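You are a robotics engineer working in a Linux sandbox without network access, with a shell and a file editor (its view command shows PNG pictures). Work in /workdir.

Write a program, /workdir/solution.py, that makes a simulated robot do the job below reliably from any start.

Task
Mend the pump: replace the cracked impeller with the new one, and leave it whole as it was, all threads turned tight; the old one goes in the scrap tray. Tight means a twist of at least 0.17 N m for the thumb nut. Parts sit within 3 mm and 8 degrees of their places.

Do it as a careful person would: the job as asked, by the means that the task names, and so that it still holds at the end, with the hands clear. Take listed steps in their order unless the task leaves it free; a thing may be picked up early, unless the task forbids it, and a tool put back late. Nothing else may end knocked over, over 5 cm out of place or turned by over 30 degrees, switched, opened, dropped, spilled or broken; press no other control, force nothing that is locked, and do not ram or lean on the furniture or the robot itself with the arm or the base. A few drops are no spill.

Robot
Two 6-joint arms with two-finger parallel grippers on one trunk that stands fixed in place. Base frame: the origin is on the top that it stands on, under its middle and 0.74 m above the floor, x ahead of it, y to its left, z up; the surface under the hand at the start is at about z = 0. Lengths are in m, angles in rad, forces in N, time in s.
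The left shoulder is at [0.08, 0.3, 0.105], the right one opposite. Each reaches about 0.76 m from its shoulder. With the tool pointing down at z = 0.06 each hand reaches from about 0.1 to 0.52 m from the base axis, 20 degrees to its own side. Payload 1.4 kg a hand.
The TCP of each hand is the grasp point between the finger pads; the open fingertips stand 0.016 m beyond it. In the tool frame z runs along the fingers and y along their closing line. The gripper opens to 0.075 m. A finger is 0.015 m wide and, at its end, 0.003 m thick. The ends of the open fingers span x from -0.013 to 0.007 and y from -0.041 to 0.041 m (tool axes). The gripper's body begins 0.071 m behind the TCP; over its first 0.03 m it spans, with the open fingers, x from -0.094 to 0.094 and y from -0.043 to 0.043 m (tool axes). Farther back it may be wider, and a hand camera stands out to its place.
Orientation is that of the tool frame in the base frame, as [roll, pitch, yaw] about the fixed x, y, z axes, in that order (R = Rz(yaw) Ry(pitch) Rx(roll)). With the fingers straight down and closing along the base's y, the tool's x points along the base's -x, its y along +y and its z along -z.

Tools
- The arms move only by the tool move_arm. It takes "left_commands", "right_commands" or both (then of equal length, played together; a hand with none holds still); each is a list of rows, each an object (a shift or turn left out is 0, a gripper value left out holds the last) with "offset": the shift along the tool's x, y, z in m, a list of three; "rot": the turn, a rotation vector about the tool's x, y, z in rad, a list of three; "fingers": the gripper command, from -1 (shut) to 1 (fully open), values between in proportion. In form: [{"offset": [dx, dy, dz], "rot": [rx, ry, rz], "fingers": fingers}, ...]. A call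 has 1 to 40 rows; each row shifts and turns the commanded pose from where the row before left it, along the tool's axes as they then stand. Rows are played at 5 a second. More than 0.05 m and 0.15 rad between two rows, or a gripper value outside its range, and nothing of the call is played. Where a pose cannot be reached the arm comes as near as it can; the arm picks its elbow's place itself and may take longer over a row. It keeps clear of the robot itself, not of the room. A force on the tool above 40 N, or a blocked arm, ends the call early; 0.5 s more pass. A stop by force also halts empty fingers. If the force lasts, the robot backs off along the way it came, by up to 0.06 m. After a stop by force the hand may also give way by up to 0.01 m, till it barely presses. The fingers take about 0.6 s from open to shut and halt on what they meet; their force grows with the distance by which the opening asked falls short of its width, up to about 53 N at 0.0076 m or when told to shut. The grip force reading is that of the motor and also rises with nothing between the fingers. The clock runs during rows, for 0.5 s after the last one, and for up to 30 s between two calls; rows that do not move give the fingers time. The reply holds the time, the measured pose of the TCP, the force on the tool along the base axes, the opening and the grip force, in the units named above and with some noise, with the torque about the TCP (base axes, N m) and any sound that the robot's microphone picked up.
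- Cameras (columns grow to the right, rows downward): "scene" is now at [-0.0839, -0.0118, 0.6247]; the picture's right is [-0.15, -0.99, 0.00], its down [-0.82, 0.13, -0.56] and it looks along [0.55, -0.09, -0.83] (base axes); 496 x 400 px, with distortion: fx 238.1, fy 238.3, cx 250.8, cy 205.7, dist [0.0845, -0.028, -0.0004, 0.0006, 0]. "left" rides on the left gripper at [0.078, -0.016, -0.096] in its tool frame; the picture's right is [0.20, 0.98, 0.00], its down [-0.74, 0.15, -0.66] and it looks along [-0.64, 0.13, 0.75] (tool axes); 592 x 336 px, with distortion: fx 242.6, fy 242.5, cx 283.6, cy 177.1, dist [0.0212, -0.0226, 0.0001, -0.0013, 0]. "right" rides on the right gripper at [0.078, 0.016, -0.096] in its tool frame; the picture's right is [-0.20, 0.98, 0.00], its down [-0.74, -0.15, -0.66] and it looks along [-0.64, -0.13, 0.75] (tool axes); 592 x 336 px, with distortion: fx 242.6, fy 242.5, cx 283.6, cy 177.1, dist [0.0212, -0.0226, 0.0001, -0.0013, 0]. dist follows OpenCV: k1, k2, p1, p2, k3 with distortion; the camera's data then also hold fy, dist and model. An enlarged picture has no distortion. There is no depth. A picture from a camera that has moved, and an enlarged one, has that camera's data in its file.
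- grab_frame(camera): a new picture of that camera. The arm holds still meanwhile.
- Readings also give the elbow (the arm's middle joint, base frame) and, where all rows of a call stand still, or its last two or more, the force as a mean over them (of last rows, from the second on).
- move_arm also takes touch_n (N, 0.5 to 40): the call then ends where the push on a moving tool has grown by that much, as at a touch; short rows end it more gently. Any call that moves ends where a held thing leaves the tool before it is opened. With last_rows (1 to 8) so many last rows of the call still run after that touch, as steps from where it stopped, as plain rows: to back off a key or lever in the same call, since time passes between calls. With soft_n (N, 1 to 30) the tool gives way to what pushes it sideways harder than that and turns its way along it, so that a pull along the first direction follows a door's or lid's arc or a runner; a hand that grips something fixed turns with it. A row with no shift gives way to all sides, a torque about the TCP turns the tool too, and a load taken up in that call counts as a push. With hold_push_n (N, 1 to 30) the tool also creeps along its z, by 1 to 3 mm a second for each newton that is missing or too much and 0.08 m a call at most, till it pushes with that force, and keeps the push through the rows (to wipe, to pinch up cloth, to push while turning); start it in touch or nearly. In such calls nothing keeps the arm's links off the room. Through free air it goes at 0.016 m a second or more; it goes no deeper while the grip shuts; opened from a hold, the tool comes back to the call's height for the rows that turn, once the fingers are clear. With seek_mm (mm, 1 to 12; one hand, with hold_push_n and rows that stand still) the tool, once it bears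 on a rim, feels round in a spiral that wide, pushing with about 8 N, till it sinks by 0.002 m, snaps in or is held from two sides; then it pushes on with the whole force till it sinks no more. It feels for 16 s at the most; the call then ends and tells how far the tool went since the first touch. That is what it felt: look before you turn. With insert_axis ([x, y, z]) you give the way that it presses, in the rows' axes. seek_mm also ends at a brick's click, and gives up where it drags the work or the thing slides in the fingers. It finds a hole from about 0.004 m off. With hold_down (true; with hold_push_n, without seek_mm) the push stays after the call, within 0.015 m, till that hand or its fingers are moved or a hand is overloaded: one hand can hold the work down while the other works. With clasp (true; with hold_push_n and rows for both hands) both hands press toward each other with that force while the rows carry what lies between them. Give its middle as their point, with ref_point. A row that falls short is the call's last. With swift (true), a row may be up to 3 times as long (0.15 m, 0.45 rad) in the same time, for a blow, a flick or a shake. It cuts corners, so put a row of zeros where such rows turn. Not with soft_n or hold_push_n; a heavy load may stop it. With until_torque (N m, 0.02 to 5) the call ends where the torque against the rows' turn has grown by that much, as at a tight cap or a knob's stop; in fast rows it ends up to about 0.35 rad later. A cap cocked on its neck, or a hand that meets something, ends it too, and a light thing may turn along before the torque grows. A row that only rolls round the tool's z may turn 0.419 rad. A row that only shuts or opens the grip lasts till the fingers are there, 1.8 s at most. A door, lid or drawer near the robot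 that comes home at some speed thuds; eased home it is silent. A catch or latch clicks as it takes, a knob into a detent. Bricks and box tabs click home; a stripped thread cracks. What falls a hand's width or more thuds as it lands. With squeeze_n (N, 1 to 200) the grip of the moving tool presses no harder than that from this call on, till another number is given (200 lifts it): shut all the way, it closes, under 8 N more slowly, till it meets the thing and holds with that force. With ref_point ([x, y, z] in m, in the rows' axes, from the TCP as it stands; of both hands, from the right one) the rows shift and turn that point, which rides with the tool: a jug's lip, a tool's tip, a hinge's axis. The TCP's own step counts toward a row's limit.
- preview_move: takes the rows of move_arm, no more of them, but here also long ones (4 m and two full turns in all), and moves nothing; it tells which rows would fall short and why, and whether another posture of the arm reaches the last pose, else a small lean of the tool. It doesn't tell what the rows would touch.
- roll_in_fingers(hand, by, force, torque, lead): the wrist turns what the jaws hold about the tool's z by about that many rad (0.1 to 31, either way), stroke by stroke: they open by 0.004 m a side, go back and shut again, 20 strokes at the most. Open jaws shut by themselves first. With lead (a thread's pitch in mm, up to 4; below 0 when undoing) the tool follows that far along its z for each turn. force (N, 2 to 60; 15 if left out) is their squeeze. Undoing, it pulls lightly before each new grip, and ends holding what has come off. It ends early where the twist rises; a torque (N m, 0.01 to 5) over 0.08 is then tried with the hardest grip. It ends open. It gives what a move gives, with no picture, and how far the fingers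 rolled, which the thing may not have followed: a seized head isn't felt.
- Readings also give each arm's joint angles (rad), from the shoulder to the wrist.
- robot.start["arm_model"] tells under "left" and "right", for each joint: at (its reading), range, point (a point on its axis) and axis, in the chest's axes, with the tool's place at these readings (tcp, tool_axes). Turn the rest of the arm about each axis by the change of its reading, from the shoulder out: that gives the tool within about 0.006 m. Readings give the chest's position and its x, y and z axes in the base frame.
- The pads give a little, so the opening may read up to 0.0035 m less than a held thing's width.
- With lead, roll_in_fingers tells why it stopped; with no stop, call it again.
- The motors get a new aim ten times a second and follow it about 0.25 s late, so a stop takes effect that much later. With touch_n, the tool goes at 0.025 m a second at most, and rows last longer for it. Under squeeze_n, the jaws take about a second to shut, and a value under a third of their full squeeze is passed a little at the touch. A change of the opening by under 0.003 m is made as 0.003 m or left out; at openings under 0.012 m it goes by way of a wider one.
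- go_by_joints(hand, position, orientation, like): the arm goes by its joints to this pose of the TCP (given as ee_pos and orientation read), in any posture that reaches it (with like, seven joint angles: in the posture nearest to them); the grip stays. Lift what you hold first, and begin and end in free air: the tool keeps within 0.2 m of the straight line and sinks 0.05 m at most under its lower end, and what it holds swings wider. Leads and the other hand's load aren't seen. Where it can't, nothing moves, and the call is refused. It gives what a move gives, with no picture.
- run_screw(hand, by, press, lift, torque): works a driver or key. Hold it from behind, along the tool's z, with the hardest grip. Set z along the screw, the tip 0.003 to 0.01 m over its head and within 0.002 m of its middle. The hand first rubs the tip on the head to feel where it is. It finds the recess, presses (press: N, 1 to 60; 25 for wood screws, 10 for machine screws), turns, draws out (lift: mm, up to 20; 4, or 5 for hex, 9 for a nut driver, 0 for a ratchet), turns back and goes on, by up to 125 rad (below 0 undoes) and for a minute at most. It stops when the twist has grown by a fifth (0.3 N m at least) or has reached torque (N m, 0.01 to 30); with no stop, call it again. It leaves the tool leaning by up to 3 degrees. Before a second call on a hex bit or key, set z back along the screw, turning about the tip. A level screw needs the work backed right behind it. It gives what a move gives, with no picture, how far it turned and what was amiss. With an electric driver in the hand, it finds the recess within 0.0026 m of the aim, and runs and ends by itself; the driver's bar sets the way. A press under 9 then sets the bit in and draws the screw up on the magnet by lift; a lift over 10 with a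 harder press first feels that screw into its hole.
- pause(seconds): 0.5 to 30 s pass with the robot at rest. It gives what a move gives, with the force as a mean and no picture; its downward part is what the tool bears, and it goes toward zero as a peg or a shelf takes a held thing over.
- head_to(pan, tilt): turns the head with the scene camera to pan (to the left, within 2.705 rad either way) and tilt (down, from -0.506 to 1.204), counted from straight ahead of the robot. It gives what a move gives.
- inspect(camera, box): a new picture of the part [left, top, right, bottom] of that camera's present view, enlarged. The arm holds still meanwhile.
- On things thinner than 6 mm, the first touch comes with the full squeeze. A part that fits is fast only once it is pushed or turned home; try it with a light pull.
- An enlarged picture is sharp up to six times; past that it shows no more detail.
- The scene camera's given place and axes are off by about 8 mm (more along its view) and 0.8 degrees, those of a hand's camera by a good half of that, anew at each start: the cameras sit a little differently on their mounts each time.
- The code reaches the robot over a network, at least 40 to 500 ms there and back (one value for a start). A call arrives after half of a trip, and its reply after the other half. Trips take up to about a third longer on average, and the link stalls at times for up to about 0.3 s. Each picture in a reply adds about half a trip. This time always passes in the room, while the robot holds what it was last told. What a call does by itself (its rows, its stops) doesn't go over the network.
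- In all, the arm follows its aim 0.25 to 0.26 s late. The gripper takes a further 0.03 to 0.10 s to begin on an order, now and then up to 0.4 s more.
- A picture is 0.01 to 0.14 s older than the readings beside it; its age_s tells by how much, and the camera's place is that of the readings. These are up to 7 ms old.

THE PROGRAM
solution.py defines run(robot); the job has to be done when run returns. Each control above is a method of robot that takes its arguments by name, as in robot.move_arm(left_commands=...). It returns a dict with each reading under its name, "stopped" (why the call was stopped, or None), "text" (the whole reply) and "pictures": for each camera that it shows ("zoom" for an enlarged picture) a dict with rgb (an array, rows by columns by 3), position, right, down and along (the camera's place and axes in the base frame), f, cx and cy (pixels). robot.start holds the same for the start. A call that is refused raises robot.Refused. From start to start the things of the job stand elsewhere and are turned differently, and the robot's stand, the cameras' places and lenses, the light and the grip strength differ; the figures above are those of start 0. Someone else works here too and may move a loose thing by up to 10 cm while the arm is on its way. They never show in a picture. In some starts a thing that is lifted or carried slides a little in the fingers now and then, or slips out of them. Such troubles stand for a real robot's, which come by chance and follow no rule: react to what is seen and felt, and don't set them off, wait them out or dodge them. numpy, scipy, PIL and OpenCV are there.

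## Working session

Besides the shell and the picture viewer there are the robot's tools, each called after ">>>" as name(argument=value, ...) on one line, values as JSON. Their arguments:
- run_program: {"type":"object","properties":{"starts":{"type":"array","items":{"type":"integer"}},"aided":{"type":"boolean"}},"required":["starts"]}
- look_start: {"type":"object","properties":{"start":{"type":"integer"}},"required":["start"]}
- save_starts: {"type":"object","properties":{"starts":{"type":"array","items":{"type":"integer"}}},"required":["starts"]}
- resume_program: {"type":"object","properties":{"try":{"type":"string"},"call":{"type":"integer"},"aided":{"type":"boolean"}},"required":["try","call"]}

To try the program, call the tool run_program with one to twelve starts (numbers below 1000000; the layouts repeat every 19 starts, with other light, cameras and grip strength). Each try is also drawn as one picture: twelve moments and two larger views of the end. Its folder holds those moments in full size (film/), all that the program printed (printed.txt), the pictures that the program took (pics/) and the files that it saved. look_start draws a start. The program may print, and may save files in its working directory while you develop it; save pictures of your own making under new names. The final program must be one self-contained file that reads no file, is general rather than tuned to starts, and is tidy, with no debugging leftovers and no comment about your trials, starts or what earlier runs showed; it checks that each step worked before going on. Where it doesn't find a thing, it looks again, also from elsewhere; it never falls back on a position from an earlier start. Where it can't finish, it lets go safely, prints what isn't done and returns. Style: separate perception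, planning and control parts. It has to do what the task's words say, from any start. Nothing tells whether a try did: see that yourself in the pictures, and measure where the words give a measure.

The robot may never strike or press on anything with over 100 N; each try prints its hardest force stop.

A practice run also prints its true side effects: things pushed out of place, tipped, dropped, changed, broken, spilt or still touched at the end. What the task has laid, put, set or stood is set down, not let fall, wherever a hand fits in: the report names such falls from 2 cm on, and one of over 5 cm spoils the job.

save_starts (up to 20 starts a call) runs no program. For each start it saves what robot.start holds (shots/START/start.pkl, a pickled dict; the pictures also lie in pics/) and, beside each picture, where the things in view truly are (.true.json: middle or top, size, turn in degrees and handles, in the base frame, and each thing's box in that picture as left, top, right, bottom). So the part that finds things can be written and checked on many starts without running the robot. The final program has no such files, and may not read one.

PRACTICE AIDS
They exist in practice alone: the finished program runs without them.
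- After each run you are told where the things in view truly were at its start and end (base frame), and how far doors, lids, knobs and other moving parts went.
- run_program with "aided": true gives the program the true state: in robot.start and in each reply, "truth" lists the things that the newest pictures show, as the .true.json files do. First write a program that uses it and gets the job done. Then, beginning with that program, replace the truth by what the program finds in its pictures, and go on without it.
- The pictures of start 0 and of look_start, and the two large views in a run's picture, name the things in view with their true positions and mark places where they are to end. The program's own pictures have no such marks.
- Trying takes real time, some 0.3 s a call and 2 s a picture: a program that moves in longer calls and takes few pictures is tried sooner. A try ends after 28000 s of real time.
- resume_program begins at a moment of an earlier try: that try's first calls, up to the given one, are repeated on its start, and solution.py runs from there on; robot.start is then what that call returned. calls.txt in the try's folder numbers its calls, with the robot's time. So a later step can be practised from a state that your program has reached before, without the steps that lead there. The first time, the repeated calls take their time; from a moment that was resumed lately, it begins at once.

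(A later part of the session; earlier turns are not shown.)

```bash
cd /workdir && head -c 29000 src/5_job.py
```

```text
# ======================================================================================
# The job
# ======================================================================================

LEAD = 0.001 / (2 * np.pi)  # of the studs' thread, per radian
THREAD_START = 0.082        # height of a nut's foot where its thread takes
TIGHT, TWIST = 0.17, 0.29   # N m: the twist that is asked for, and the twist aimed at
NUT_OPENING = 0.034
FIRM, SLIPPING = 200, 30    # squeezes: the hardest, and one that slips before a nut is strained


class Part:
    """A loose part: its size as tiers of (radius, top), how to hold it and where it is."""

    def __init__(self, name, shape, colour, tiers, hold_at, width, squeeze=FIRM, period=None, soft=False, weight=0.0):
        self.name, self.shape, self.colour, self.tiers, self.weight = name, shape, colour, tiers, weight
        self.radius, self.height = tiers[0][0], tiers[-1][1]
        self.hold_at, self.width, self.squeeze, self.period, self.soft = hold_at, width, squeeze, period, soft
        self.least_width, self.open_width = width * (0.3 if soft else 0.75), width + 0.02
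        self.pose = self.grip = None
        self.fitted = True

    def solids(self, margin=0.0):
        return [drum(radius + margin, -margin / 2, top + margin / 2) for radius, top in self.tiers]

    def bounds(self, margin=0.0):
        return np.vstack(self.solids(margin))

    def grasp_point(self):
        return apply(self.pose, self.hold_at * UP)


class Job:
    def __init__(self, robot):
        self.robot = robot
        self.head, self.arms = Head(robot), [Arm(robot, side) for side in ("left", "right")]
        impeller = [(0.0278, 0.0205), (0.0082, 0.039)]
        self.nuts = [Part(f"thumb nut {k + 1}", nut_shape(EITHER), -YELLOW, [(0.0115, 0.016)], 0.0245, 0.023) for k in range(3)]
        self.cover = Part("cover", cover_shape() + holes_shape(), YELLOW, [(0.05, 0.004), (0.015, 0.025)], 0.0235, 0.026, period=2 * np.pi / 3, weight=3.0)
        self.old = Part("cracked impeller", stem_shape(), -LIGHT, impeller, 0.042, 0.016)
        self.new = Part("new impeller", stem_shape() + vanes_shape(), -YELLOW, impeller, 0.042, 0.016, 12, np.pi / 3, soft=True)
        self.new.fitted = False
        self.parts = self.nuts + [self.cover, self.old, self.new]
        self.pump = self.tray = self.leaflet = None
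        self.sighted, self.away, self.drag = set(), set(), []

    # ---- what is where

    def on_pump(self, offset=(0, 0, 0), z=0.0, yaw=0.0):
        return self.pump @ placed(*offset[:2], z, yaw)

    def pump_shape(self, leave_out=None):
        """The pump as it stands now; a part that is being worked on only hides what is behind it."""
        shape = board_shape()
        if not self.cover.fitted:
            inside = self.old.fitted or self.new.fitted
            shape += flange_shape() + Shape(posts=[(0, 0, FLANGE, 0.089, 0.0085)] * inside)
            return sum((stud_shape(FLANGE).mapped(shift=stud) for stud in STUDS), shape)
        shape += cover_shape().mapped(shift=FLANGE * UP)
        for nut, stud in zip(self.nuts, STUDS):
            if not nut.fitted:
                shape += stud_shape(COVER_TOP).mapped(shift=stud)
                continue
            standing = nut_shape(-YELLOW).mapped(shift=stud + nut.pose[2, 3] * UP)
            shape += Shape(posts=standing.posts) if nut is leave_out else standing
        return shape

    def blocks(self, arm, leave_out=(), pump=True):
        """What an arm has to keep clear of."""
        other = next(each for each in self.arms if each is not arm)
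        found = [self.leaflet, Block.standing(np.eye(4), 1.0, radius=0.05),
                 Block(other.pose @ pose((0, 0, -0.13)), (0.1, 0.055, 0.15))]
        found += [Block.standing(placed(*each.chain.foot[:2]), 0.15, radius=0.07) for each in self.arms]
        if "tray" not in leave_out:
            found.append(Block.standing(self.tray, TRAY_TOP, TRAY_HALF))
        if pump:
            found += [Block.standing(self.pump, BOARD_TOP + 0.002, BOARD_HALF), Block.standing(self.pump, 0.062, (0.014, 0.087)),
                      Block.standing(self.pump, 0.089, radius=0.05)]
        for part in self.parts:
            if part not in leave_out and part is not arm.holds and part.pose is not None and (pump or not part.fitted):
                found += [Block.standing(levelled(part.pose), top, radius=radius) for radius, top in part.tiers]
        return found

    def load_points(self, arm):
        points = hand_points(arm.opening)
        return np.vstack([points, apply(arm.holds.grip, arm.holds.bounds())]) if arm.holds else points

    # ---- moving about

    def travel(self, arm, goal, opening=None, leave_out=()):
        """Takes an arm to a tool pose over everything in between; the other arm makes way first."""
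        for other in self.arms:
            if other is not arm and other.side in self.away:
                self.go_home(other)
        self.away.add(arm.side)
        points = self.load_points(arm) if opening is None else np.vstack([hand_points(arm.opening), hand_points(opening)])
        for _ in range(3):
            if arm.glide(*route(arm.chain, arm.q, goal, points, self.blocks(arm, leave_out)), opening=opening):
                return
        raise Trouble(f"the {arm.side} arm is blocked")

    def go_home(self, arm):
        self.away.discard(arm.side)
        arm.glide(*route(arm.chain, arm.q, arm.home, self.load_points(arm), self.blocks(arm)))

    def resting_place(self, arm, part):
        """A free place on the table, near the pump and in easy reach."""
        spots = np.array(list(itertools.product(np.arange(0.15, 0.45, 0.015), np.arange(-0.33, 0.34, 0.015), [0.002])))
        blocks = self.blocks(arm, [part])
        room = np.min([block.distance(spots) for block in blocks], axis=0) - part.radius
        reach = np.linalg.norm((spots - arm.chain.foot)[:, :2], axis=1)
        offset = spots - self.pump[:3, 3]
        costs = (np.linalg.norm(offset, axis=1) + 0.3 * offset[:, 0].clip(0) + 2 * (0.045 - room).clip(0) + 20 * (0.02 - room).clip(0)
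                 + 3 * (0.2 - reach).clip(0) + 3 * (reach - 0.38).clip(0))
        choices = []
        for k in np.argsort(costs)[:12]:
            spot = spots[k] * (1, 1, 0)
            _, cost = best_grasp(arm.chain, spot + part.hold_at * UP, 0.04, hand_points(part.open_width), blocks)
            choices.append((costs[k] + 0.05 * cost, tuple(spot)))
        return np.array(min(choices)[1])

    # ---- looking from the head

    def survey(self):
        view = self.head.look()
        guess = sweep_table(view, leaflet_shape(), np.radians(np.arange(-60, 61, 4)))
        fit = locate(view, leaflet_shape(), guess, 0.015, spread=(0.02, 0.02, 0.008, 0.014, 0.014, 0.1))
        sheet = apply(fit.pose, LEAFLET)
        for _, spot in blobs(view.covering([sheet]), YELLOW, 0.05, COVER_TOP)[:3]:
            zoom = self.head.look(spot + drum(0.12, 0, 0.06))
            cover = locate(zoom, cover_shape(), pose(spot + FLANGE * UP), 0.04, 0.01, spread=(0.03, 0.03, 0.015, 0.014, 0.014, 1e-3))
            for nut, stud in zip(self.nuts, STUDS):
                nut.pose = pose(COVER_TOP * UP)
            pump = locate(zoom, self.pump_shape(), raised(cover.pose, -FLANGE), 0.003, yaws=np.radians(np.arange(0, 360, 5)),
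                          spread=(0.03, 0.03, 0.015, 0.014, 0.014, 30))
            if pump.support > 0.4:
                self.pump = self.head.level(pump.pose)
                break
        view.pose = self.head.lens.pose @ self.head.mount
        fit = locate(view, leaflet_shape(), placed(*fit.pose[:2, 3], 0, heading(fit.pose[:3, 0])), 0.03, spread=(0.03, 0.03, 0.002, 0.004, 0.004, 0.1))
        self.leaflet = Block(fit.pose @ pose(rotation=turn([0, np.radians(27), 0])) @ pose((0.05, 0, 0.15)), (0.05, 0.21, 0.15))
        self.leaflet_pose = fit.pose
        clear = view.covering([apply(fit.pose, LEAFLET)])
        for _, spot in blobs(clear, RED, 0.055, 0.014)[:3]:
            fit = locate(self.head.look(spot + drum(0.1, 0, 0.03)), tray_shape(), pose(spot), 0.02, yaws=np.radians(np.arange(0, 180, 6)),
                         spread=(0.03, 0.03, 0.0003, 0.004, 0.004, 30))
            if fit.support > 0.35:
                self.tray = levelled(fit.pose)
                break
        for _, spot in blobs(clear, -YELLOW, 0.025, 0.015)[:3]:
            fit = locate(self.head.look(spot + drum(0.06, 0, 0.03)), self.new.shape, pose(spot), 0.02, yaws=np.radians(np.arange(0, 60, 7.5)),
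                         spread=(0.03, 0.03, 0.0003, 0.004, 0.004, 30))
            if fit.support > 0.4:
                self.new.pose = levelled(fit.pose)
                break

    # ---- looking from the hand

    def sight_pump(self, arm, leave_out=None, span=0.006):
        """Calibrates an arm on the pump where it stands; gives the picture with its camera put right."""
        for span in (span, 0.02, 0.04):
            margin = 0.006 + span
            rings = [ring(0.055 + margin, 0.06), ring(0.04 + margin, 0.1)] + [ring(0.1, BOARD_TOP)] * (arm.holds is self.cover)
            view = arm.look(apply(self.pump, np.vstack(rings)))
            clear = arm.past_fingers(view)
            if arm.holds:
                clear = clear.covering([apply(arm.pose @ arm.holds.grip, solid) for solid in arm.holds.solids(0.001)])
            fit = locate(clear, self.pump_shape(leave_out), self.pump, span, 0.6 * span * (span > 0.01),
                         spread=arm.uncertainty(self.pump, span))
            if fit.support > 0.5 and fit.count > 40:
                arm.correct(self.pump @ inverse(fit.pose) @ arm.pose)
                view.pose = arm.pose @ arm.mount
                return view
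        raise Trouble("the pump was not recognised from the hand")

    def meet_pump(self, arm):
        """An arm's first look at the pump, from a safe distance."""
        if arm.side in self.sighted:
            return
        if not arm.find_camera():
            raise Trouble(f"the fingers were not recognised in the {arm.side} camera")
        centre = self.pump[:3, 3]
        spot = centre + 0.04 * unit((arm.chain.foot - centre) * (1, 1, 0)) + 0.145 * UP
        self.travel(arm, best_grasp(arm.chain, spot, 0, hand_points(WIDEST), self.blocks(arm))[0])
        self.sight_pump(arm, span=0.035)
        self.sight_pump(arm)
        self.sighted.add(arm.side)

    def regard_grip(self, arm, view=None):
        """Measures how the held part sits in the fingers."""
        part = arm.holds
        view = view or arm.look(apply(arm.pose @ part.grip, part.bounds(0.012)))
        squash = (part.grip[1, :3], (arm.opening + 0.0011) / part.width) if part.soft else None
        spread = (0.003, 0.003, 0.003, 0.03, 0.03, 0.1 if part.period else 1e-3)
        fit = locate(arm.past_fingers(view), part.shape, arm.pose @ part.grip, 0.003, spread=spread, squash=squash)
        if fit.support > 0.4:
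            part.grip = inverse(arm.pose) @ fit.pose
        return fit.support > 0.4

    # ---- picking and placing

    def close_on(self, arm, part, squeeze=None):
        """Shuts the fingers on a part; tells whether they met it."""
        arm.shut(squeeze or part.squeeze)
        if not part.least_width < arm.opening < part.width + 0.003:
            return False
        if part.period is None:
            part.pose = placed(*part.pose[:3, 3], tool_yaw(arm.pose))
        arm.holds, part.grip = part, inverse(arm.pose) @ part.pose
        part.grip[1, 3] = 0
        return True

    def come_down_on(self, arm, part, goal, opening):
        """Lowers the open fingers round a part that stands right under them."""
        above = raised(goal, part.height - part.hold_at + 0.016 + 0.004)
        if np.linalg.norm(gap(arm.pose, above)[:3]) > 0.004:
            arm.move(above, opening=opening)
        arm.settle(arm.chain, above, (0.0018, 0.0018, 0.005, 0.02, 0.02, 0.05), tries=4)
        arm.move(goal, 0.006)
        arm.settle(arm.chain, goal, (0.0025, 0.0025, 0.002, 0.02, 0.02, 0.05), tries=3)
        return abs(arm.pose[2, 3] - goal[2, 3]) < 0.004

    def take_from_pump(self, arm, part, roll, opening):
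        """Grips a part that sits in the pump."""
        goal = arm.chain.tool_at(part.grasp_point(), roll)
        self.travel(arm, raised(goal, part.height - part.hold_at + 0.026), opening)
        for _ in range(3):
            self.sight_pump(arm)
            if self.come_down_on(arm, part, goal, opening) and self.close_on(arm, part):
                return
            arm.let_go(opening)
            arm.move(raised(goal, 0.018))
        raise Trouble(f"the {part.name} could not be gripped")

    def pick_up(self, arm, part, extra=lambda T: 0.0):
        """Finds a part that stands loose, grips it and lifts it a little."""
        for _ in range(5):
            points, blocks = hand_points(part.open_width), self.blocks(arm, [part])
            goal, _ = best_grasp(arm.chain, part.grasp_point(), 0.04, points, blocks, extra)
            self.travel(arm, raised(goal, 0.04), part.open_width)
            for span in (0.02, 0.005):
                view = arm.past_fingers(arm.look(apply(part.pose, part.bounds(span + 0.008))))
                yaws = np.arange(-0.5, 0.5, 0.125 / part.period) * part.period if part.period and span > 0.01 else (0,)
                fit = locate(view, part.shape, part.pose, span, 0.004, yaws, (0.02, 0.02, 0.003, 0.01, 0.01, 0.3 if part.period else 1e-3))
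                if fit.support < 0.45:
                    break
                part.pose = fit.pose
                goal = pointing_down(part.grasp_point(), tool_yaw(goal))
                if span > 0.01:
                    goal, _ = best_grasp(arm.chain, part.grasp_point(), 0.04, points, blocks, extra)
                    self.travel(arm, raised(goal, part.height - part.hold_at + 0.024), leave_out=[part])
            else:
                if self.come_down_on(arm, part, goal, part.open_width) and self.close_on(arm, part):
                    arm.move(raised(arm.pose, 0.015))
                    return
                arm.let_go(part.open_width)
                arm.move(raised(goal, 0.04))
                continue
            self.search(part)
        raise Trouble(f"the {part.name} could not be picked up")

    def set_down(self, arm, spot, leave_out=()):
        """Stands the held part on a spot, feeling for the surface, and rises from it."""
        part = arm.holds
        blocks = self.blocks(arm, leave_out)
        tool, _ = best_grasp(arm.chain, spot + part.hold_at * UP, 0.04, hand_points(part.open_width), blocks)
        goal = pose(spot, levelled(tool @ part.grip)[:3, :3])
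        self.travel(arm, raised(goal, 0.02) @ inverse(part.grip), leave_out=leave_out)
        self.regard_grip(arm)
        chain = arm.chain.carrying(part.grip)
        arm.move(raised(goal, 0.004) @ inverse(part.grip), 0.006)
        arm.slide(chain, raised(goal, -0.012), most_force=4)
        part.pose = levelled(arm.pose @ part.grip)
        arm.let_go(part.open_width)
        arm.move(raised(arm.pose, part.height - part.hold_at + 0.028), 0.012)

    def hover(self, arm, aim):
        """Holds the part where a dip of the shoulder will bring it to the aim, as the camera confirms."""
        part = arm.holds
        tolerance = np.array([0.0008, 0.0008, 0.002, 0.02, 0.02, 0.009 if part is self.cover else 0.04])
        for looks in range(5):
            self.regard_grip(arm, self.sight_pump(arm))
            chain = arm.chain.carrying(part.grip)
            q = chain.solve(aim, arm.q)
            q[SHOULDER] += 0.0045 / chain.pose_and_jacobian(q)[1][2, SHOULDER]
            miss = gap(chain.pose(arm.q), chain.pose(q))
            if looks == 4 or max(np.hypot(*miss[:2]) / tolerance[0], *np.abs(miss / tolerance)) < 1.3:
                return chain
            if np.linalg.norm(miss[:3]) > 0.005:
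                arm.move(chain.pose(q) @ inverse(part.grip), 0.005)
            arm.settle(chain, chain.pose(q), tolerance, tries=6)

    def mate(self, arm, contact, force):
        """Brings the held part over the pose where it meets the pump and lets it sink in a little."""
        part = arm.holds
        tool = raised(contact, 0.012) @ inverse(part.grip)
        self.travel(arm, tool @ pose((-0.03 * (part is self.cover), 0, 0)))
        for aside in [(0, 0), (0, 0)] + [0.0013 * spot[:2] for spot in ring(1, 0, 6)]:
            aim = pose((*aside, 0)) @ contact
            chain = self.hover(arm, aim)
            arm.dip(chain, chain.pose(arm.q)[2, 3] - contact[2, 3] + 0.005, force=1.0)
            axis = placed(*aim[:2, 3], 0, heading(chain.pose(arm.q)[:3, 0]))
            if chain.pose(arm.q)[2, 3] > contact[2, 3] - 0.003:
                arm.slide(chain, raised(axis, contact[2, 3] - 0.007), force)
            if chain.pose(arm.q)[2, 3] < contact[2, 3] - 0.003:
                return chain, pose((*-np.array(aside), 0)) @ axis
            arm.slide(chain, raised(aim, 0.005), force)
        raise Trouble(f"the {part.name} would not go in")

    # ---- the thumb nuts

    def nut_rolls(self, arm, nut, stud):
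        position = self.on_pump(stud, COVER_TOP + 0.003 + nut.hold_at)[:3, 3]
        low, high = stroke_range(arm.chain, position, 0.012, hand_points(NUT_OPENING), self.blocks(arm, pump=False))
        if high - low < 0.5:
            raise Trouble(f"there is no room to turn the {nut.name}")
        return low, high

    def wind(self, arm, nut, roll, push=0.0, rest=0):
        """Turns a gripped nut until the tool has this roll, following its thread."""
        start = arm.chain.roll_of(arm.pose)
        centre = np.r_[nut.pose[:2, 3], arm.pose[2, 3]]
        poses = arm.chain.sweep(arm.chain.tool_at(centre, start),
                                arm.chain.tool_at(centre + ((roll - start) * LEAD - push) * UP, roll), turn_pace=0.38)
        arm.play(arm.led(arm.chain.follow(poses, arm.q)), rest=rest)
        angle = wrap(arm.chain.roll_of(arm.pose) - roll) + roll - start
        nut.pose = raised(nut.pose, angle * LEAD)
        return angle

    def swing_back(self, arm, nut, roll, trim):
        """Opens the fingers and turns them back round a nut; trim learns what the swing misses by."""
        arm.holds = None
        goal = arm.chain.tool_at(nut.grasp_point(), roll)
        start = arm.chain.tool_at(nut.grasp_point(), arm.chain.roll_of(arm.pose))
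        poses = arm.chain.sweep(start, pose(trim) @ goal, turn_pace=0.38)
        arm.play([arm.q, NUT_OPENING] + arm.led(arm.chain.follow(poses, arm.q)), rest=0)
        trim[:] = np.clip(trim + 0.5 * gap(arm.pose, goal)[:3], -0.003, 0.003)

    def gauge_nut(self, arm, nut, stud):
        """Measures how high a nut stands on its stud."""
        view = arm.past_fingers(self.sight_pump(arm, nut))
        fit = locate(view, nut_shape(-YELLOW), self.on_pump(stud, nut.pose[2, 3]), 0.003, spread=(0.0002, 0.0002, 0.004, 0.003, 0.003, 1e-3))
        if fit.support > 0.35:
            nut.pose = self.on_pump(stud, fit.pose[2, 3])

    def regrip(self, arm, nut, stud, roll, trim, look, squeeze=FIRM):
        self.swing_back(arm, nut, roll, trim)
        for _ in range(3):
            if look:
                self.gauge_nut(arm, nut, stud)
            arm.settle(arm.chain, arm.chain.tool_at(nut.grasp_point(), roll), (0.0025, 0.0025, 0.0025, 0.025, 0.025, 0.1), tries=3)
            if self.close_on(arm, nut, squeeze):
                return
            arm.let_go(NUT_OPENING)
            look = True
        raise Trouble(f"the {nut.name} could not be gripped")

    def leave_nut(self, arm):
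        arm.let_go(NUT_OPENING)
        arm.move(raised(arm.pose, 0.02), 0.012)

    def unscrew(self, nut, stud):
        arm = self.worker
        low, high = self.nut_rolls(arm, nut, stud)
        self.take_from_pump(arm, nut, low, NUT_OPENING)
        trim, turned = np.zeros(3), 0.0
        for strokes in itertools.count():
            turned += self.wind(arm, nut, high)
            if nut.pose[2, 3] > THREAD_START - 0.0003:
                height = arm.pose[2, 3]
                upright = arm.chain.tool_at(np.r_[arm.pose[:2, 3], height], high)
                arm.move(raised(upright, 0.007))
                if arm.pose[2, 3] > height + 0.0015:
                    arm.slide(arm.chain, raised(upright, 0.011), most_force=7)
                    if arm.pose[2, 3] > height + 0.007:
                        break
                    arm.move(upright)
            if turned > 14 * 2 * np.pi:
                raise Trouble(f"the {nut.name} does not come off")
            self.regrip(arm, nut, stud, low, trim, look=strokes % 4 == 0)
        nut.fitted = False
        self.set_down(arm, self.resting_place(arm, nut))

    def screw_on(self, nut, stud):
        arm = self.worker
        low, high = self.nut_rolls(arm, nut, stud)
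        self.pick_up(arm, nut)
        contact = self.on_pump(stud, STUD_TIP)
        contact = placed(*contact[:3, 3], tool_yaw(arm.chain.tool_at(contact[:3, 3], high)))
        chain, axis = self.mate(arm, contact, 2)
        arm.slide(chain, raised(axis, THREAD_START - 0.003), most_force=2)
        nut.fitted, nut.pose = True, self.on_pump(stud, chain.pose(arm.q)[2, 3])
        trim = np.zeros(3)
        for strokes in range(60):
            left = (nut.pose[2, 3] - COVER_TOP) / LEAD
            self.wind(arm, nut, max(low, high - left), push=0.002 * (nut.pose[2, 3] > THREAD_START - 0.001))
            if left < high - low:
                return self.leave_nut(arm)
            self.drag.append(arm.twist)
            look = strokes % 3 == 0 or nut.pose[2, 3] > THREAD_START - 0.001 or left < 2 * (high - low)
            self.regrip(arm, nut, stud, high, trim, look, SLIPPING)
        raise Trouble(f"the {nut.name} does not run down its stud")

    def tighten(self, nut, stud):
        """Turns a nut on in small steps until the twist, less the arm's own drag, is well above tight."""
        arm = self.worker
        low, high = self.nut_rolls(arm, nut, stud)
        drag = np.clip(np.median(self.drag), 0.04, 0.12)
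        self.take_from_pump(arm, nut, high, NUT_OPENING)
        twists = [0.0]
        for _ in range(6):
            centre, roll = np.r_[nut.pose[:2, 3], arm.pose[2, 3]], high
            while roll > low:
                roll -= 0.06 if max(twists[-3:]) > 0.08 else 0.18
                arm.play(arm.led([arm.chain.solve(arm.chain.tool_at(centre, roll), arm.q)]), rest=2)
                twists.append(arm.twist - drag)
                slipping = sum(twist > 1.2 * TIGHT for twist in twists) >= 10
                if min(twists[-1], twists[-2] + 0.07) >= TWIST or slipping:
                    nut.pose = self.on_pump(stud, COVER_TOP)
                    return self.leave_nut(arm)
            self.regrip(arm, nut, stud, high, np.zeros(3), look=True)
        raise Trouble(f"the {nut.name} does not get tight")

    # ---- the cover and the impellers

    def free_roll(self, arm, part, lift):
        tool, _ = best_grasp(arm.chain, part.grasp_point() + lift * UP, 0.012, hand_points(part.open_width), self.blocks(arm, pump=False))
        return arm.chain.roll_of(tool)

    def draw_out(self, arm, part, lift, most_force):
        self.meet_pump(arm)
        self.take_from_pump(arm, part, self.free_roll(arm, part, lift), part.open_width)
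        chain = arm.chain.carrying(part.grip)
        arm.slide(chain, raised(part.pose, lift + 0.003), most_force)
        if chain.pose(arm.q)[2, 3] < part.pose[2, 3] + lift - 0.002:
            raise Trouble(f"the {part.name} is stuck")
        part.fitted = False

    def take_off_cover(self):
        self.draw_out(self.worker, self.cover, 0.019, 20)
        self.set_down(self.worker, self.resting_place(self.worker, self.cover))

    def scrap_old(self):
        arm = self.arm_for(self.old.grasp_point() + 0.03 * UP, self.tray[:3, 3] + 0.06 * UP)
        self.draw_out(arm, self.old, 0.026, 33)
        self.set_down(arm, self.tray[:3, 3] + TRAY_FLOOR * UP, ["tray"])

    def entry_cost(self, arm, part, T, height):
        """The cost of the best pose in which a part gripped by tool pose T can meet the pump, and that pose."""
        grip = inverse(T) @ levelled(part.pose) if arm.holds is None else part.grip
        points, blocks, choices = hand_points(part.open_width), self.blocks(arm, pump=False), []
        for yaw in np.arange(0, 2 * np.pi - 0.01, part.period):
            contact = self.on_pump(z=height, yaw=yaw + self.vane_angle * (part is self.new))
            tool = contact @ inverse(grip)
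            if abs(arm.chain.roll_of(tool)) < MOST_ROLL - 0.1:
                turned = part is self.cover and yaw > 0
                choices.append((grasp_cost(arm.chain, raised(tool, 0.005), 0.01, points, blocks) + 3 * turned, contact))
        return min(choices + [(1e3, None)], key=lambda choice: choice[0])

    def put_in(self, arm, part, height, seat, entry_force, home_force):
        self.meet_pump(arm)
        self.pick_up(arm, part, lambda T: self.entry_cost(arm, part, T, height)[0])
        chain, axis = self.mate(arm, self.entry_cost(arm, part, arm.pose, height)[1], entry_force)
        arm.shut(FIRM)
        arm.slide(chain, raised(axis, seat - 0.012), home_force)
        part.fitted, part.pose = True, raised(axis, chain.pose(arm.q)[2, 3])
        arm.let_go(part.open_width)
        arm.move(raised(arm.pose, 0.022), 0.012)

    def fit_new(self):
        arm = self.arm_for(self.new.grasp_point() + 0.02 * UP, self.on_pump(z=0.12)[:3, 3])
        self.put_in(arm, self.new, FLANGE, SEAT, 13, 28)
        view = arm.past_fingers(self.sight_pump(arm))
        fit = locate(view, seated_shape(), self.new.pose, 0.003, spread=(0.0003, 0.0003, 0.005, 0.03, 0.03, 0.1))

    def put_on_cover(self):
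        self.put_in(self.worker, self.cover, STUD_TIP, FLANGE, 2, 8)

    def arm_for(self, *positions):
        def cost(arm):
            blocks = [self.leaflet]
            return sum(best_grasp(arm.chain, position, 0.01, hand_points(0.04), blocks)[1]
                       + np.linalg.norm(position - arm.chain.foot) for position in positions)
        return min(self.arms, key=cost)

    def begin(self):
        self.survey()
        self.worker = min(self.arms, key=lambda arm: np.linalg.norm(arm.chain.foot - self.pump[:3, 3]))
        self.cover.pose, self.old.pose = self.on_pump(z=FLANGE), self.on_pump(z=SEAT)
        for nut, stud in zip(self.nuts, STUDS):
            nut.pose = self.on_pump(stud, COVER_TOP)
        self.vane_angle = np.pi / 6
        self.meet_pump(self.worker)

    def steps(self):
        nuts = list(zip(self.nuts, STUDS))
        return ([("find the parts", self.begin)]
                + [(f"take off {nut.name}", self.unscrew, nut, stud) for nut, stud in nuts]
                + [("take off the cover", self.take_off_cover), ("scrap the cracked impeller", self.scrap_old),
                   ("fit the new impeller", self.fit_new), ("put the cover on", self.put_on_cover)]
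                + [(f"screw on {nut.name}", self.screw_on, nut, stud) for nut, stud in nuts]
                + [(f"tighten {nut.name}", self.tighten, nut, stud) for nut, stud in nuts[::-1]]
                + [("clear the hands", lambda: self.go_home(self.worker))])
```

```bash
cd /workdir && tail -c +29001 src/5_job.py; cat src/harness.py mk.py lg.sh
```

```text
# ---------------------------------------------------------------- development harness
import pickle, traceback, time, sys
np.set_printoptions(precision=4, suppress=True, linewidth=200)
PICS = []; SEEN = set()
def log(*a):
    with open('log.txt', 'a') as f: print(*a, file=f)
def mm(v): return '[' + ' '.join('%.1f' % (1000 * x) for x in v) + ']'
def dg(v): return '[' + ' '.join('%.1f' % np.degrees(x) for x in v) + ']'
class Counted:
    def __init__(s, robot, n=0): s.robot, s.n, s.start, s.Refused, s.last = robot, n, robot.start, robot.Refused, robot.start
    def __getattr__(s, k):
        if k.startswith('__'): raise AttributeError(k)
        def f(**kw):
            s.n += 1
            r = getattr(s.robot, k)(**kw)
            if 'time_s' in r and 'left_ee_pos' in r: s.last = r
            if r.get('truth'):
                s.truth = r['truth']
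                for t in s.truth:
                    if 'centre' not in t or t['name'] == 'scrap': continue
                    key = (t['name'], tuple(t['centre']), t['yaw'], t.get('tilt'))
                    if key not in SEEN: SEEN.add(key); log('      T', *key)
            extra = [l for l in r['text'].split('\n') if not l.startswith(('left_', 'right_', 'chest', 'head', 'time_s', 'left joints', 'right joints'))]
            if k in ('move_arm', 'go_by_joints') and (r.get('stopped') or extra): log('!!', s.n, k, r.get('stopped'), *extra)
            return r
        return f
def caller(depth=2):
    names = []; f = sys._getframe(depth)
    while f and len(names) < 3:
        if f.f_code.co_name not in ('wrapper', 'glide', 'run', '<lambda>', 'drive'): names.append(f.f_code.co_name)
        f = f.f_back
    return '<'.join(names)
_play = Arm.play
def play(s, *a, **k):
    try: return _play(s, *a, **k)
    finally:
        T = s.pose; r = s.robot.last; P = T @ s.holds.grip if s.holds else None
        log(s.robot.n, '%.0f' % r['time_s'], s.side[0], caller(), mm(T[:3, 3]), dg(T[:2, 2]), 'roll %.2f' % s.chain.roll_of(T), 'lag', ((s.sent - s.q) * 1000).round().astype(int),
            'f', r[s.side + '_wrist_force'], 'mz', r[s.side + '_wrist_torque'][2], 'w', s.opening, *(['part', mm(P[:3, 3])] if s.holds else []))
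Arm.play = play
_locate = locate
def locate(view, shape, guess, *a, **k):
    t = time.time(); fit = _locate(view, shape, guess, *a, **k); d = gap(guess, fit.pose)
    log('   fit', len(PICS), caller(), '%.2f' % fit.support, fit.count, 'at', mm(fit.pose[:3, 3]), 'by', mm(d[:3]), dg(d[3:]), '%.1fs' % (time.time() - t))
    v = copy.copy(view); v.channels = None; v.rgb = cv2.imencode('.png', view.rgb)[1]; v.covered = cv2.imencode('.png', view.covered)[1]
    PICS.append(dict(view=v.__dict__, edges=shape.edges.tobytes(), posts=shape.posts, solids=shape.solids, guess=guess, a=a, k=k, fit=fit.pose, support=fit.support, tag=caller()))
    return fit
_correct = Arm.correct
def correct(s, T):
    d = gap(s.pose, T); _correct(s, T)
    log('   corrected', mm(d[:3]), dg(d[3:]), 'bias', dg(s.errors[:6]), mm(s.errors[6:8]), dg(s.errors[8:]))
Arm.correct = correct
def true_survey(s):
    tr = {t['name']: t for t in s.robot.start['truth']}
    at = lambda n, dy=0: placed(*tr[n]['centre'][:2], 0, np.radians(tr[n]['yaw'] + dy))
    s.pump, s.tray, s.new.pose = at('pump cover', 90), at('scrap tray'), at('new impeller')
    s.leaflet = Block(at('pump leaflet', 90) @ pose((-.096, 0, 0), turn([0, np.radians(27), 0])) @ pose((.05, 0, .15)), (.05, .21, .15))
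def true_search(s, part):
    s.robot.grab_frame(camera='scene')
    ts = [t for t in s.robot.truth if t['name'].replace('pump ', '') in part.name and 'centre' in t]
    t = min(ts, key=lambda t: np.linalg.norm(t['centre'] - part.pose[:3, 3])); log('TRUE SEARCH', t)
    part.pose = placed(*t['centre'][:2], 0, np.radians(t['yaw']))
if not hasattr(Job, 'survey'): Job.survey = true_survey
if not hasattr(Job, 'search'): Job.search = true_search
CLASSES = {c.__name__: c for c in (Job, Arm, Head, Part, Chain, Block, Shape, View)}
class Saver(pickle.Pickler):
    def persistent_id(s, o):
        if isinstance(o, Counted): return 'robot'
        if isinstance(o, type) and o.__name__ in CLASSES: return o.__name__
class Loader(pickle.Unpickler):
    def persistent_load(s, k): return s.robot if k == 'robot' else CLASSES[k]
def checkpoint(job, k):
    Saver(open('ck_%s.pkl' % k, 'wb')).dump((job, job.robot.n, job.robot.start.get('arm_model')))
    log('CHECKPOINT', k, 'call', job.robot.n)
def restore(robot, path):
    l = Loader(open('/workdir/runs/' + path, 'rb')); l.robot = Counted(robot)
    job, l.robot.n, _ = l.load()
    l.robot.start = dict(robot.start, arm_model=_, pictures={a.side: None for a in job.arms})
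    global Arm
    real, Arm = Arm, lambda *a: None
    try: fresh = Job(l.robot)
    finally: Arm = real
    for k, v in fresh.__dict__.items(): job.__dict__.setdefault(k, v)
    for old, new in zip(job.parts, fresh.parts):
        old.__dict__.update({k: v for k, v in new.__dict__.items() if k not in ('pose', 'grip', 'fitted') or k not in old.__dict__})
    return job
def drive(robot, ck=None, first=0, last=99, then=None):
    job = restore(robot, ck) if ck else Job(Counted(robot))
    try:
        for k, (name, step, *args) in list(enumerate(job.steps()))[first:last + 1]:
            log('=== STEP', k, name); step(*args); checkpoint(job, k)
        if then: then(job)
    except Exception:
        log(traceback.format_exc()); print(traceback.format_exc()[-400:])
    finally:
        pickle.dump(PICS, open('fits.pkl', 'wb'))
import sys,glob
src=''.join(open(f).read() for f in sorted(glob.glob('/workdir/src/[0-9]*.py')))
open('/workdir/dev/prog.py','w').write(src)
if len(sys.argv)>1:
    a=sys.argv[1]
    src+=open('/workdir/src/harness.py').read()+'\n'+(open(a).read() if a.endswith('.py') else 'def run(robot): drive(robot, %s)\n'%a)
open('/workdir/solution.py','w').write(src.rstrip('\n')+'\n')
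compile(src,'solution.py','exec')
#!/bin/bash
# lg.sh run from to : compact log (L=1 keeps the lag)
sed -n "${2:-1},${3:-99999}p" runs/$1/log.txt | sed -E 's/<<module>//; s/<_run_code//; s/ bias .*//; s/  +/ /g; s/\[ /[/g; s/,//g; s/^([0-9]+ [0-9]+ . [a-z_]+<[a-z_]+)<[a-z_]+/\1/' | if [ -z "$L" ]; then sed -E 's/lag \[[^]]*\] //'; else cat; fi | cut -c1-${W:-190}
```

```bash
cd /workdir && grep -n "CHECKPOINT\|=== STEP" runs/024_start16/log.txt | tr '\n' ';'; echo; n=$(grep -n "STEP 9" runs/024_start16/log.txt | cut -d: -f1); W=170 ./lg.sh 024_start16 $n $((n+70)); cat /tmp/e3.py
```

```text
1:=== STEP 0 find the parts;21:CHECKPOINT 0 call 9;22:=== STEP 1 take off thumb nut 1;99:CHECKPOINT 1 call 58;100:=== STEP 2 take off thumb nut 2;184:CHECKPOINT 2 call 107;185:=== STEP 3 take off thumb nut 3;280:CHECKPOINT 3 call 162;281:=== STEP 4 take off the cover;317:CHECKPOINT 4 call 185;318:=== STEP 5 scrap the cracked impeller;361:CHECKPOINT 5 call 214;362:=== STEP 6 fit the new impeller;449:CHECKPOINT 6 call 273;450:=== STEP 7 put the cover on;570:CHECKPOINT 7 call 338;571:=== STEP 8 screw on thumb nut 1;685:CHECKPOINT 8 call 405;686:=== STEP 9 screw on thumb nut 2;1120:    log('=== STEP', k, name); step(*args); checkpoint(job, k);
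=== STEP 9 screw on thumb nut 2
406 627 l travel<pick_up [156.9 0.3 65.4] [-0.0 -0.3] roll 0.01 f [-0.3 -0.8 1.0] mz 0.01 w 0.0426
 fit 86 pick_up<screw_on 0.97 64 at [166.3 0.1 0.4] by [4.8 -0.2 -0.3] [0.1 -0.0 0.0] 0.1s
408 629 l travel<pick_up [164.9 -0.4 40.4] [0.1 0.0] roll 0.00 f [0.5 -0.3 0.0] mz 0.03 w 0.0426
 fit 87 pick_up<screw_on 0.80 64 at [168.3 0.7 -0.5] by [1.9 0.7 -1.0] [-0.2 -0.0 -0.0] 0.1s
410 630 l move<come_down_on [165.4 0.3 35.0] [-0.1 0.2] roll 0.00 f [-1.0 -0.5 0.6] mz 0.0 w 0.0426
411 631 l settle<come_down_on [165.8 0.1 35.2] [-0.1 0.1] roll 0.00 f [-0.1 -0.3 0.2] mz 0.06 w 0.0426
412 632 l settle<come_down_on [165.9 -0.1 34.8] [-0.1 -0.0] roll 0.00 f [-1.1 0.3 -0.1] mz 0.01 w 0.0426
413 634 l settle<come_down_on [166.0 0.1 34.7] [-0.1 -0.0] roll 0.00 f [-0.2 -0.2 0.8] mz 0.02 w 0.0426
414 635 l settle<come_down_on [166.0 0.1 34.7] [-0.1 -0.0] roll 0.00 f [-1.6 0.3 0.1] mz 0.0 w 0.0426
415 636 l move<come_down_on [166.0 0.1 24.1] [0.1 -0.1] roll 0.00 f [-0.5 -0.5 0.9] mz 0.01 w 0.0426
 T thumb nut (0.167 -0.003 0.008) -43.0 0
416 637 l shut<close_on [164.5 -0.3 24.5] [0.1 -0.1] roll 0.01 f [-0.7 2.8 0.1] mz 0.01 w 0.0216
 T thumb nut (0.167 -0.003 0.019) -43.0 0
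417 638 l move<pick_up [163.9 0.2 35.9] [0.0 0.1] roll 0.01 f [-0.2 -0.3 -0.6] mz -0.01 w 0.0216 part [164.0 0.2 10.9]
 T thumb nut (0.255 0.085 0.108) 98.0 0
418 642 l travel<mate [254.0 91.6 123.5] [-0.2 0.5] roll 2.06 f [2.1 -1.3 -0.1] mz -0.04 w 0.0216 part [253.9 91.9 98.5]
 fit 88 sight_pump<hover<mate 0.77 199 at [278.5 56.9 0.7] by [1.8 1.0 0.7] [0.2 -0.3 0.4] 0.0s
 corrected [-0.9 -0.5 -0.6] [-0.2 0.3 -0.4]
 fit 89 regard_grip<hover<mate 1.00 32 at [252.6 90.9 98.9] by [-0.3 -0.4 1.0] [0.2 0.2 -0.0] 0.0s
 T thumb nut (0.256 0.086 0.1) 98.0 1
420 643 l move<hover [253.8 91.9 114.9] [0.7 -0.4] roll 2.05 f [1.3 -0.6 0.0] mz -0.01 w 0.0216 part [253.9 91.4 90.9]
 T thumb nut (0.258 0.086 0.102) 101.0 2
421 644 l settle<hover [254.5 91.4 116.7] [1.3 -0.5] roll 2.09 f [1.3 -1.1 -0.1] mz -0.02 w 0.0216 part [254.8 90.9 92.7]
 T thumb nut (0.257 0.086 0.1) 99.0 2
422 646 l settle<hover [254.8 92.0 114.8] [1.4 -0.5] roll 2.06 f [-0.9 0.1 0.0] mz -0.03 w 0.0216 part [255.1 91.5 90.8]
 T thumb nut (0.258 0.086 0.101) 101.0 2
423 647 l settle<hover [254.2 90.4 116.6] [1.7 -0.8] roll 2.09 f [1.1 -0.7 0.1] mz -0.04 w 0.0216 part [254.7 89.7 92.6]
 T thumb nut (0.257 0.086 0.1) 101.0 2
424 648 l settle<hover [254.5 91.7 115.4] [1.6 -0.6] roll 2.09 f [-0.3 -0.1 0.9] mz 0.03 w 0.0216 part [254.9 91.0 91.4]
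 T thumb nut (0.259 0.087 0.1) 100.0 3
425 649 l settle<hover [255.1 91.5 114.7] [2.1 -0.4] roll 2.07 f [1.3 -0.6 1.2] mz 0.03 w 0.0216 part [255.7 91.0 90.7]
 T thumb nut (0.257 0.086 0.099) 100.0 2
426 650 l settle<hover [254.1 91.6 114.7] [1.5 -0.9] roll 2.08 f [-0.4 -1.6 -0.4] mz 0.04 w 0.0216 part [254.4 90.8 90.7]
 fit 90 sight_pump<hover<mate 0.75 190 at [276.6 55.7 -0.1] by [-0.1 -0.2 -0.1] [0.0 -0.0 0.1] 0.0s
 corrected [0.2 0.3 0.1] [-0.0 0.0 -0.1]
 fit 91 regard_grip<hover<mate 1.00 44 at [254.6 91.2 90.5] by [0.0 0.0 -0.3] [-0.4 0.0 -0.0] 0.0s
 T thumb nut (0.258 0.086 0.101) 101.0 3
428 652 l settle<hover [254.8 92.0 116.6] [2.0 -1.0] roll 2.10 f [0.5 -1.5 0.4] mz -0.01 w 0.0216 part [255.4 91.3 92.4]
 T thumb nut (0.258 0.087 0.099) 99.0 2
429 653 l settle<hover [254.9 92.1 113.8] [1.2 0.3] roll 2.06 f [-2.1 1.7 -1.5] mz 0.01 w 0.0216 part [255.2 91.9 89.6]
 T thumb nut (0.259 0.087 0.102) 101.0 2
430 654 l settle<hover [255.4 91.5 117.1] [1.7 -0.1] roll 2.09 f [2.5 -0.2 0.1] mz 0.0 w 0.0216 part [255.9 91.1 92.9]
 fit 92 sight_pump<hover<mate 0.75 188 at [275.7 55.0 0.1] by [-1.0 -1.0 0.1] [0.0 -0.0 -0.2] 0.0s
 corrected [0.9 1.0 -0.1] [-0.0 0.0 0.2]
 fit 93 regard_grip<hover<mate 1.00 37 at [256.7 91.9 93.0] by [-0.0 -0.2 0.3] [-0.1 0.0 -0.0] 0.0s
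 T thumb nut (0.257 0.086 0.096) 101.0 2
432 656 l dip<mate [254.6 91.7 110.3] [0.5 0.7] roll 2.09 f [-1.5 1.7 3.3] mz -0.03 w 0.0216 part [254.5 91.5 86.3]
433 657 l slide<mate [255.4 92.2 110.5] [0.4 0.5] roll 2.09 f [0.6 -0.2 5.9] mz 0.04 w 0.0216 part [255.4 91.9 86.5]
434 658 l relax<slide [254.8 91.7 111.0] [0.5 0.6] roll 2.09 f [-0.1 0.5 -0.6] mz 0.0 w 0.0216 part [254.7 91.4 87.0]
 T thumb nut (0.256 0.085 0.098) 99.0 1
435 659 l slide<mate [254.2 92.0 113.2] [0.0 0.7] roll 2.06 f [-1.9 1.6 -0.9] mz 0.0 w 0.0216 part [253.9 91.7 89.2]
 T thumb nut (0.256 0.085 0.099) 99.0 1
436 660 l slide<mate [254.5 92.1 114.7] [0.1 0.6] roll 2.06 f [0.0 0.5 -1.2] mz 0.03 w 0.0216 part [254.3 91.8 90.7]
437 662 l slide<mate [254.4 91.9 114.7] [0.1 0.6] roll 2.06 f [-0.8 -0.5 -1.2] mz 0.02 w 0.0216 part [254.2 91.6 90.7]
438 662 l relax<slide [253.8 91.1 114.5] [0.1 0.6] roll 2.06 f [1.3 -1.1 0.3] mz -0.02 w 0.0216 part [253.6 90.8 90.5]
 fit 94 sight_pump<hover<mate 0.77 195 at [276.8 56.2 -0.2] by [0.1 0.3 -0.2] [0.0 0.0 0.0] 0.0s
 corrected [-0.1 -0.2 0.2] [-0.0 -0.0 -0.0]
 fit 95 regard_grip<hover<mate 1.00 44 at [253.5 90.4 90.8] by [-0.0 -0.2 0.2] [-0.1 -0.1 0.0] 0.0s
 T thumb nut (0.258 0.087 0.102) 101.0 2
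440 664 l settle<hover [255.5 92.1 117.4] [1.1 0.8] roll 2.09 f [2.1 -0.9 0.3] mz -0.03 w 0.0216 part [255.7 91.7 93.6]
 fit 96 sight_pump<hover<mate 0.74 188 at [276.7 55.8 0.2] by [0.1 -0.1 0.2] [0.0 -0.0 -0.1] 0.0s
 corrected [-0.0 0.1 -0.2] [-0.0 0.0 0.1]
 fit 97 regard_grip<hover<mate 1.00 34 at [255.7 91.7 93.6] by [-0.0 -0.2 0.2] [-0.0 0.1 0.0] 0.0s
442 666 l dip<mate [253.9 91.6 110.2] [-0.0 1.6] roll 2.09 f [-1.3 0.9 4.0] mz 0.0 w 0.0216 part [253.7 91.4 86.6]
 T thumb nut (0.256 0.086 0.096) 100.0 2
443 667 l slide<mate [254.8 92.8 110.7] [0.8 0.6] roll 2.09 f [0.2 -1.4 4.0] mz 0.01 w 0.0216 part [254.8 92.1 87.1]
444 668 l relax<slide [253.8 92.0 111.0] [0.9 0.7] roll 2.09 f [0.4 -0.9 1.1] mz -0.04 w 0.0216 part [253.9 91.4 87.4]
 T thumb nut (0.256 0.086 0.097) 98.0 2
445 669 l slide<mate [254.1 92.4 112.2] [0.3 0.6] roll 2.06 f [-2.3 1.2 -1.7] mz 0.05 w 0.0216 part [253.9 91.8 88.6]
 T thumb nut (0.255 0.086 0.098) 98.0 2
def run(robot):
    def then(job):
        arm = job.worker
        def cmp(tag):
            r = job.robot.last; q = arm.q.copy(); T = arm.motors.pose(q)
            R = pose(r['right_ee_pos'], Rotation.from_euler('xyz', r['right_orientation']).as_matrix())
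            log(tag, 'reading-FK', mm(gap(T, R)[:3]), dg(gap(T, R)[3:]), 'q-joints', (1000 * (q - np.array(r['right_joint angles'])[arm.motors.joints])).round(1))
            for kind in (None, apply(arm.pose, drum(.05, 0, .05)), apply(arm.pose, drum(.02, 0, .02))):
                v = arm.look(kind); d = gap(T, arm.motors.pose(arm.q)); log('    look', mm(d[:3]), dg(d[3:]), (1000 * (arm.q - q)).round(1), v.f, v.centre)
            r = job.robot.pause(seconds=.5); arm.read(r); d = gap(T, arm.motors.pose(arm.q)); log('    pause', mm(d[:3]), dg(d[3:]))
        for roll in (-1.5, 0, 1.6):
            job.travel(arm, arm.chain.tool_at(job.on_pump(z=.12)[:3, 3], roll)); cmp('travel')
            arm.settle(arm.chain, pose((.002, -.002, 0)) @ arm.pose, (.0007, .0007, .002, .02, .02, .04), tries=1); cmp('settle')
    drive(robot, ck='016_start0/ck_5.pkl', first=99, then=then)
```

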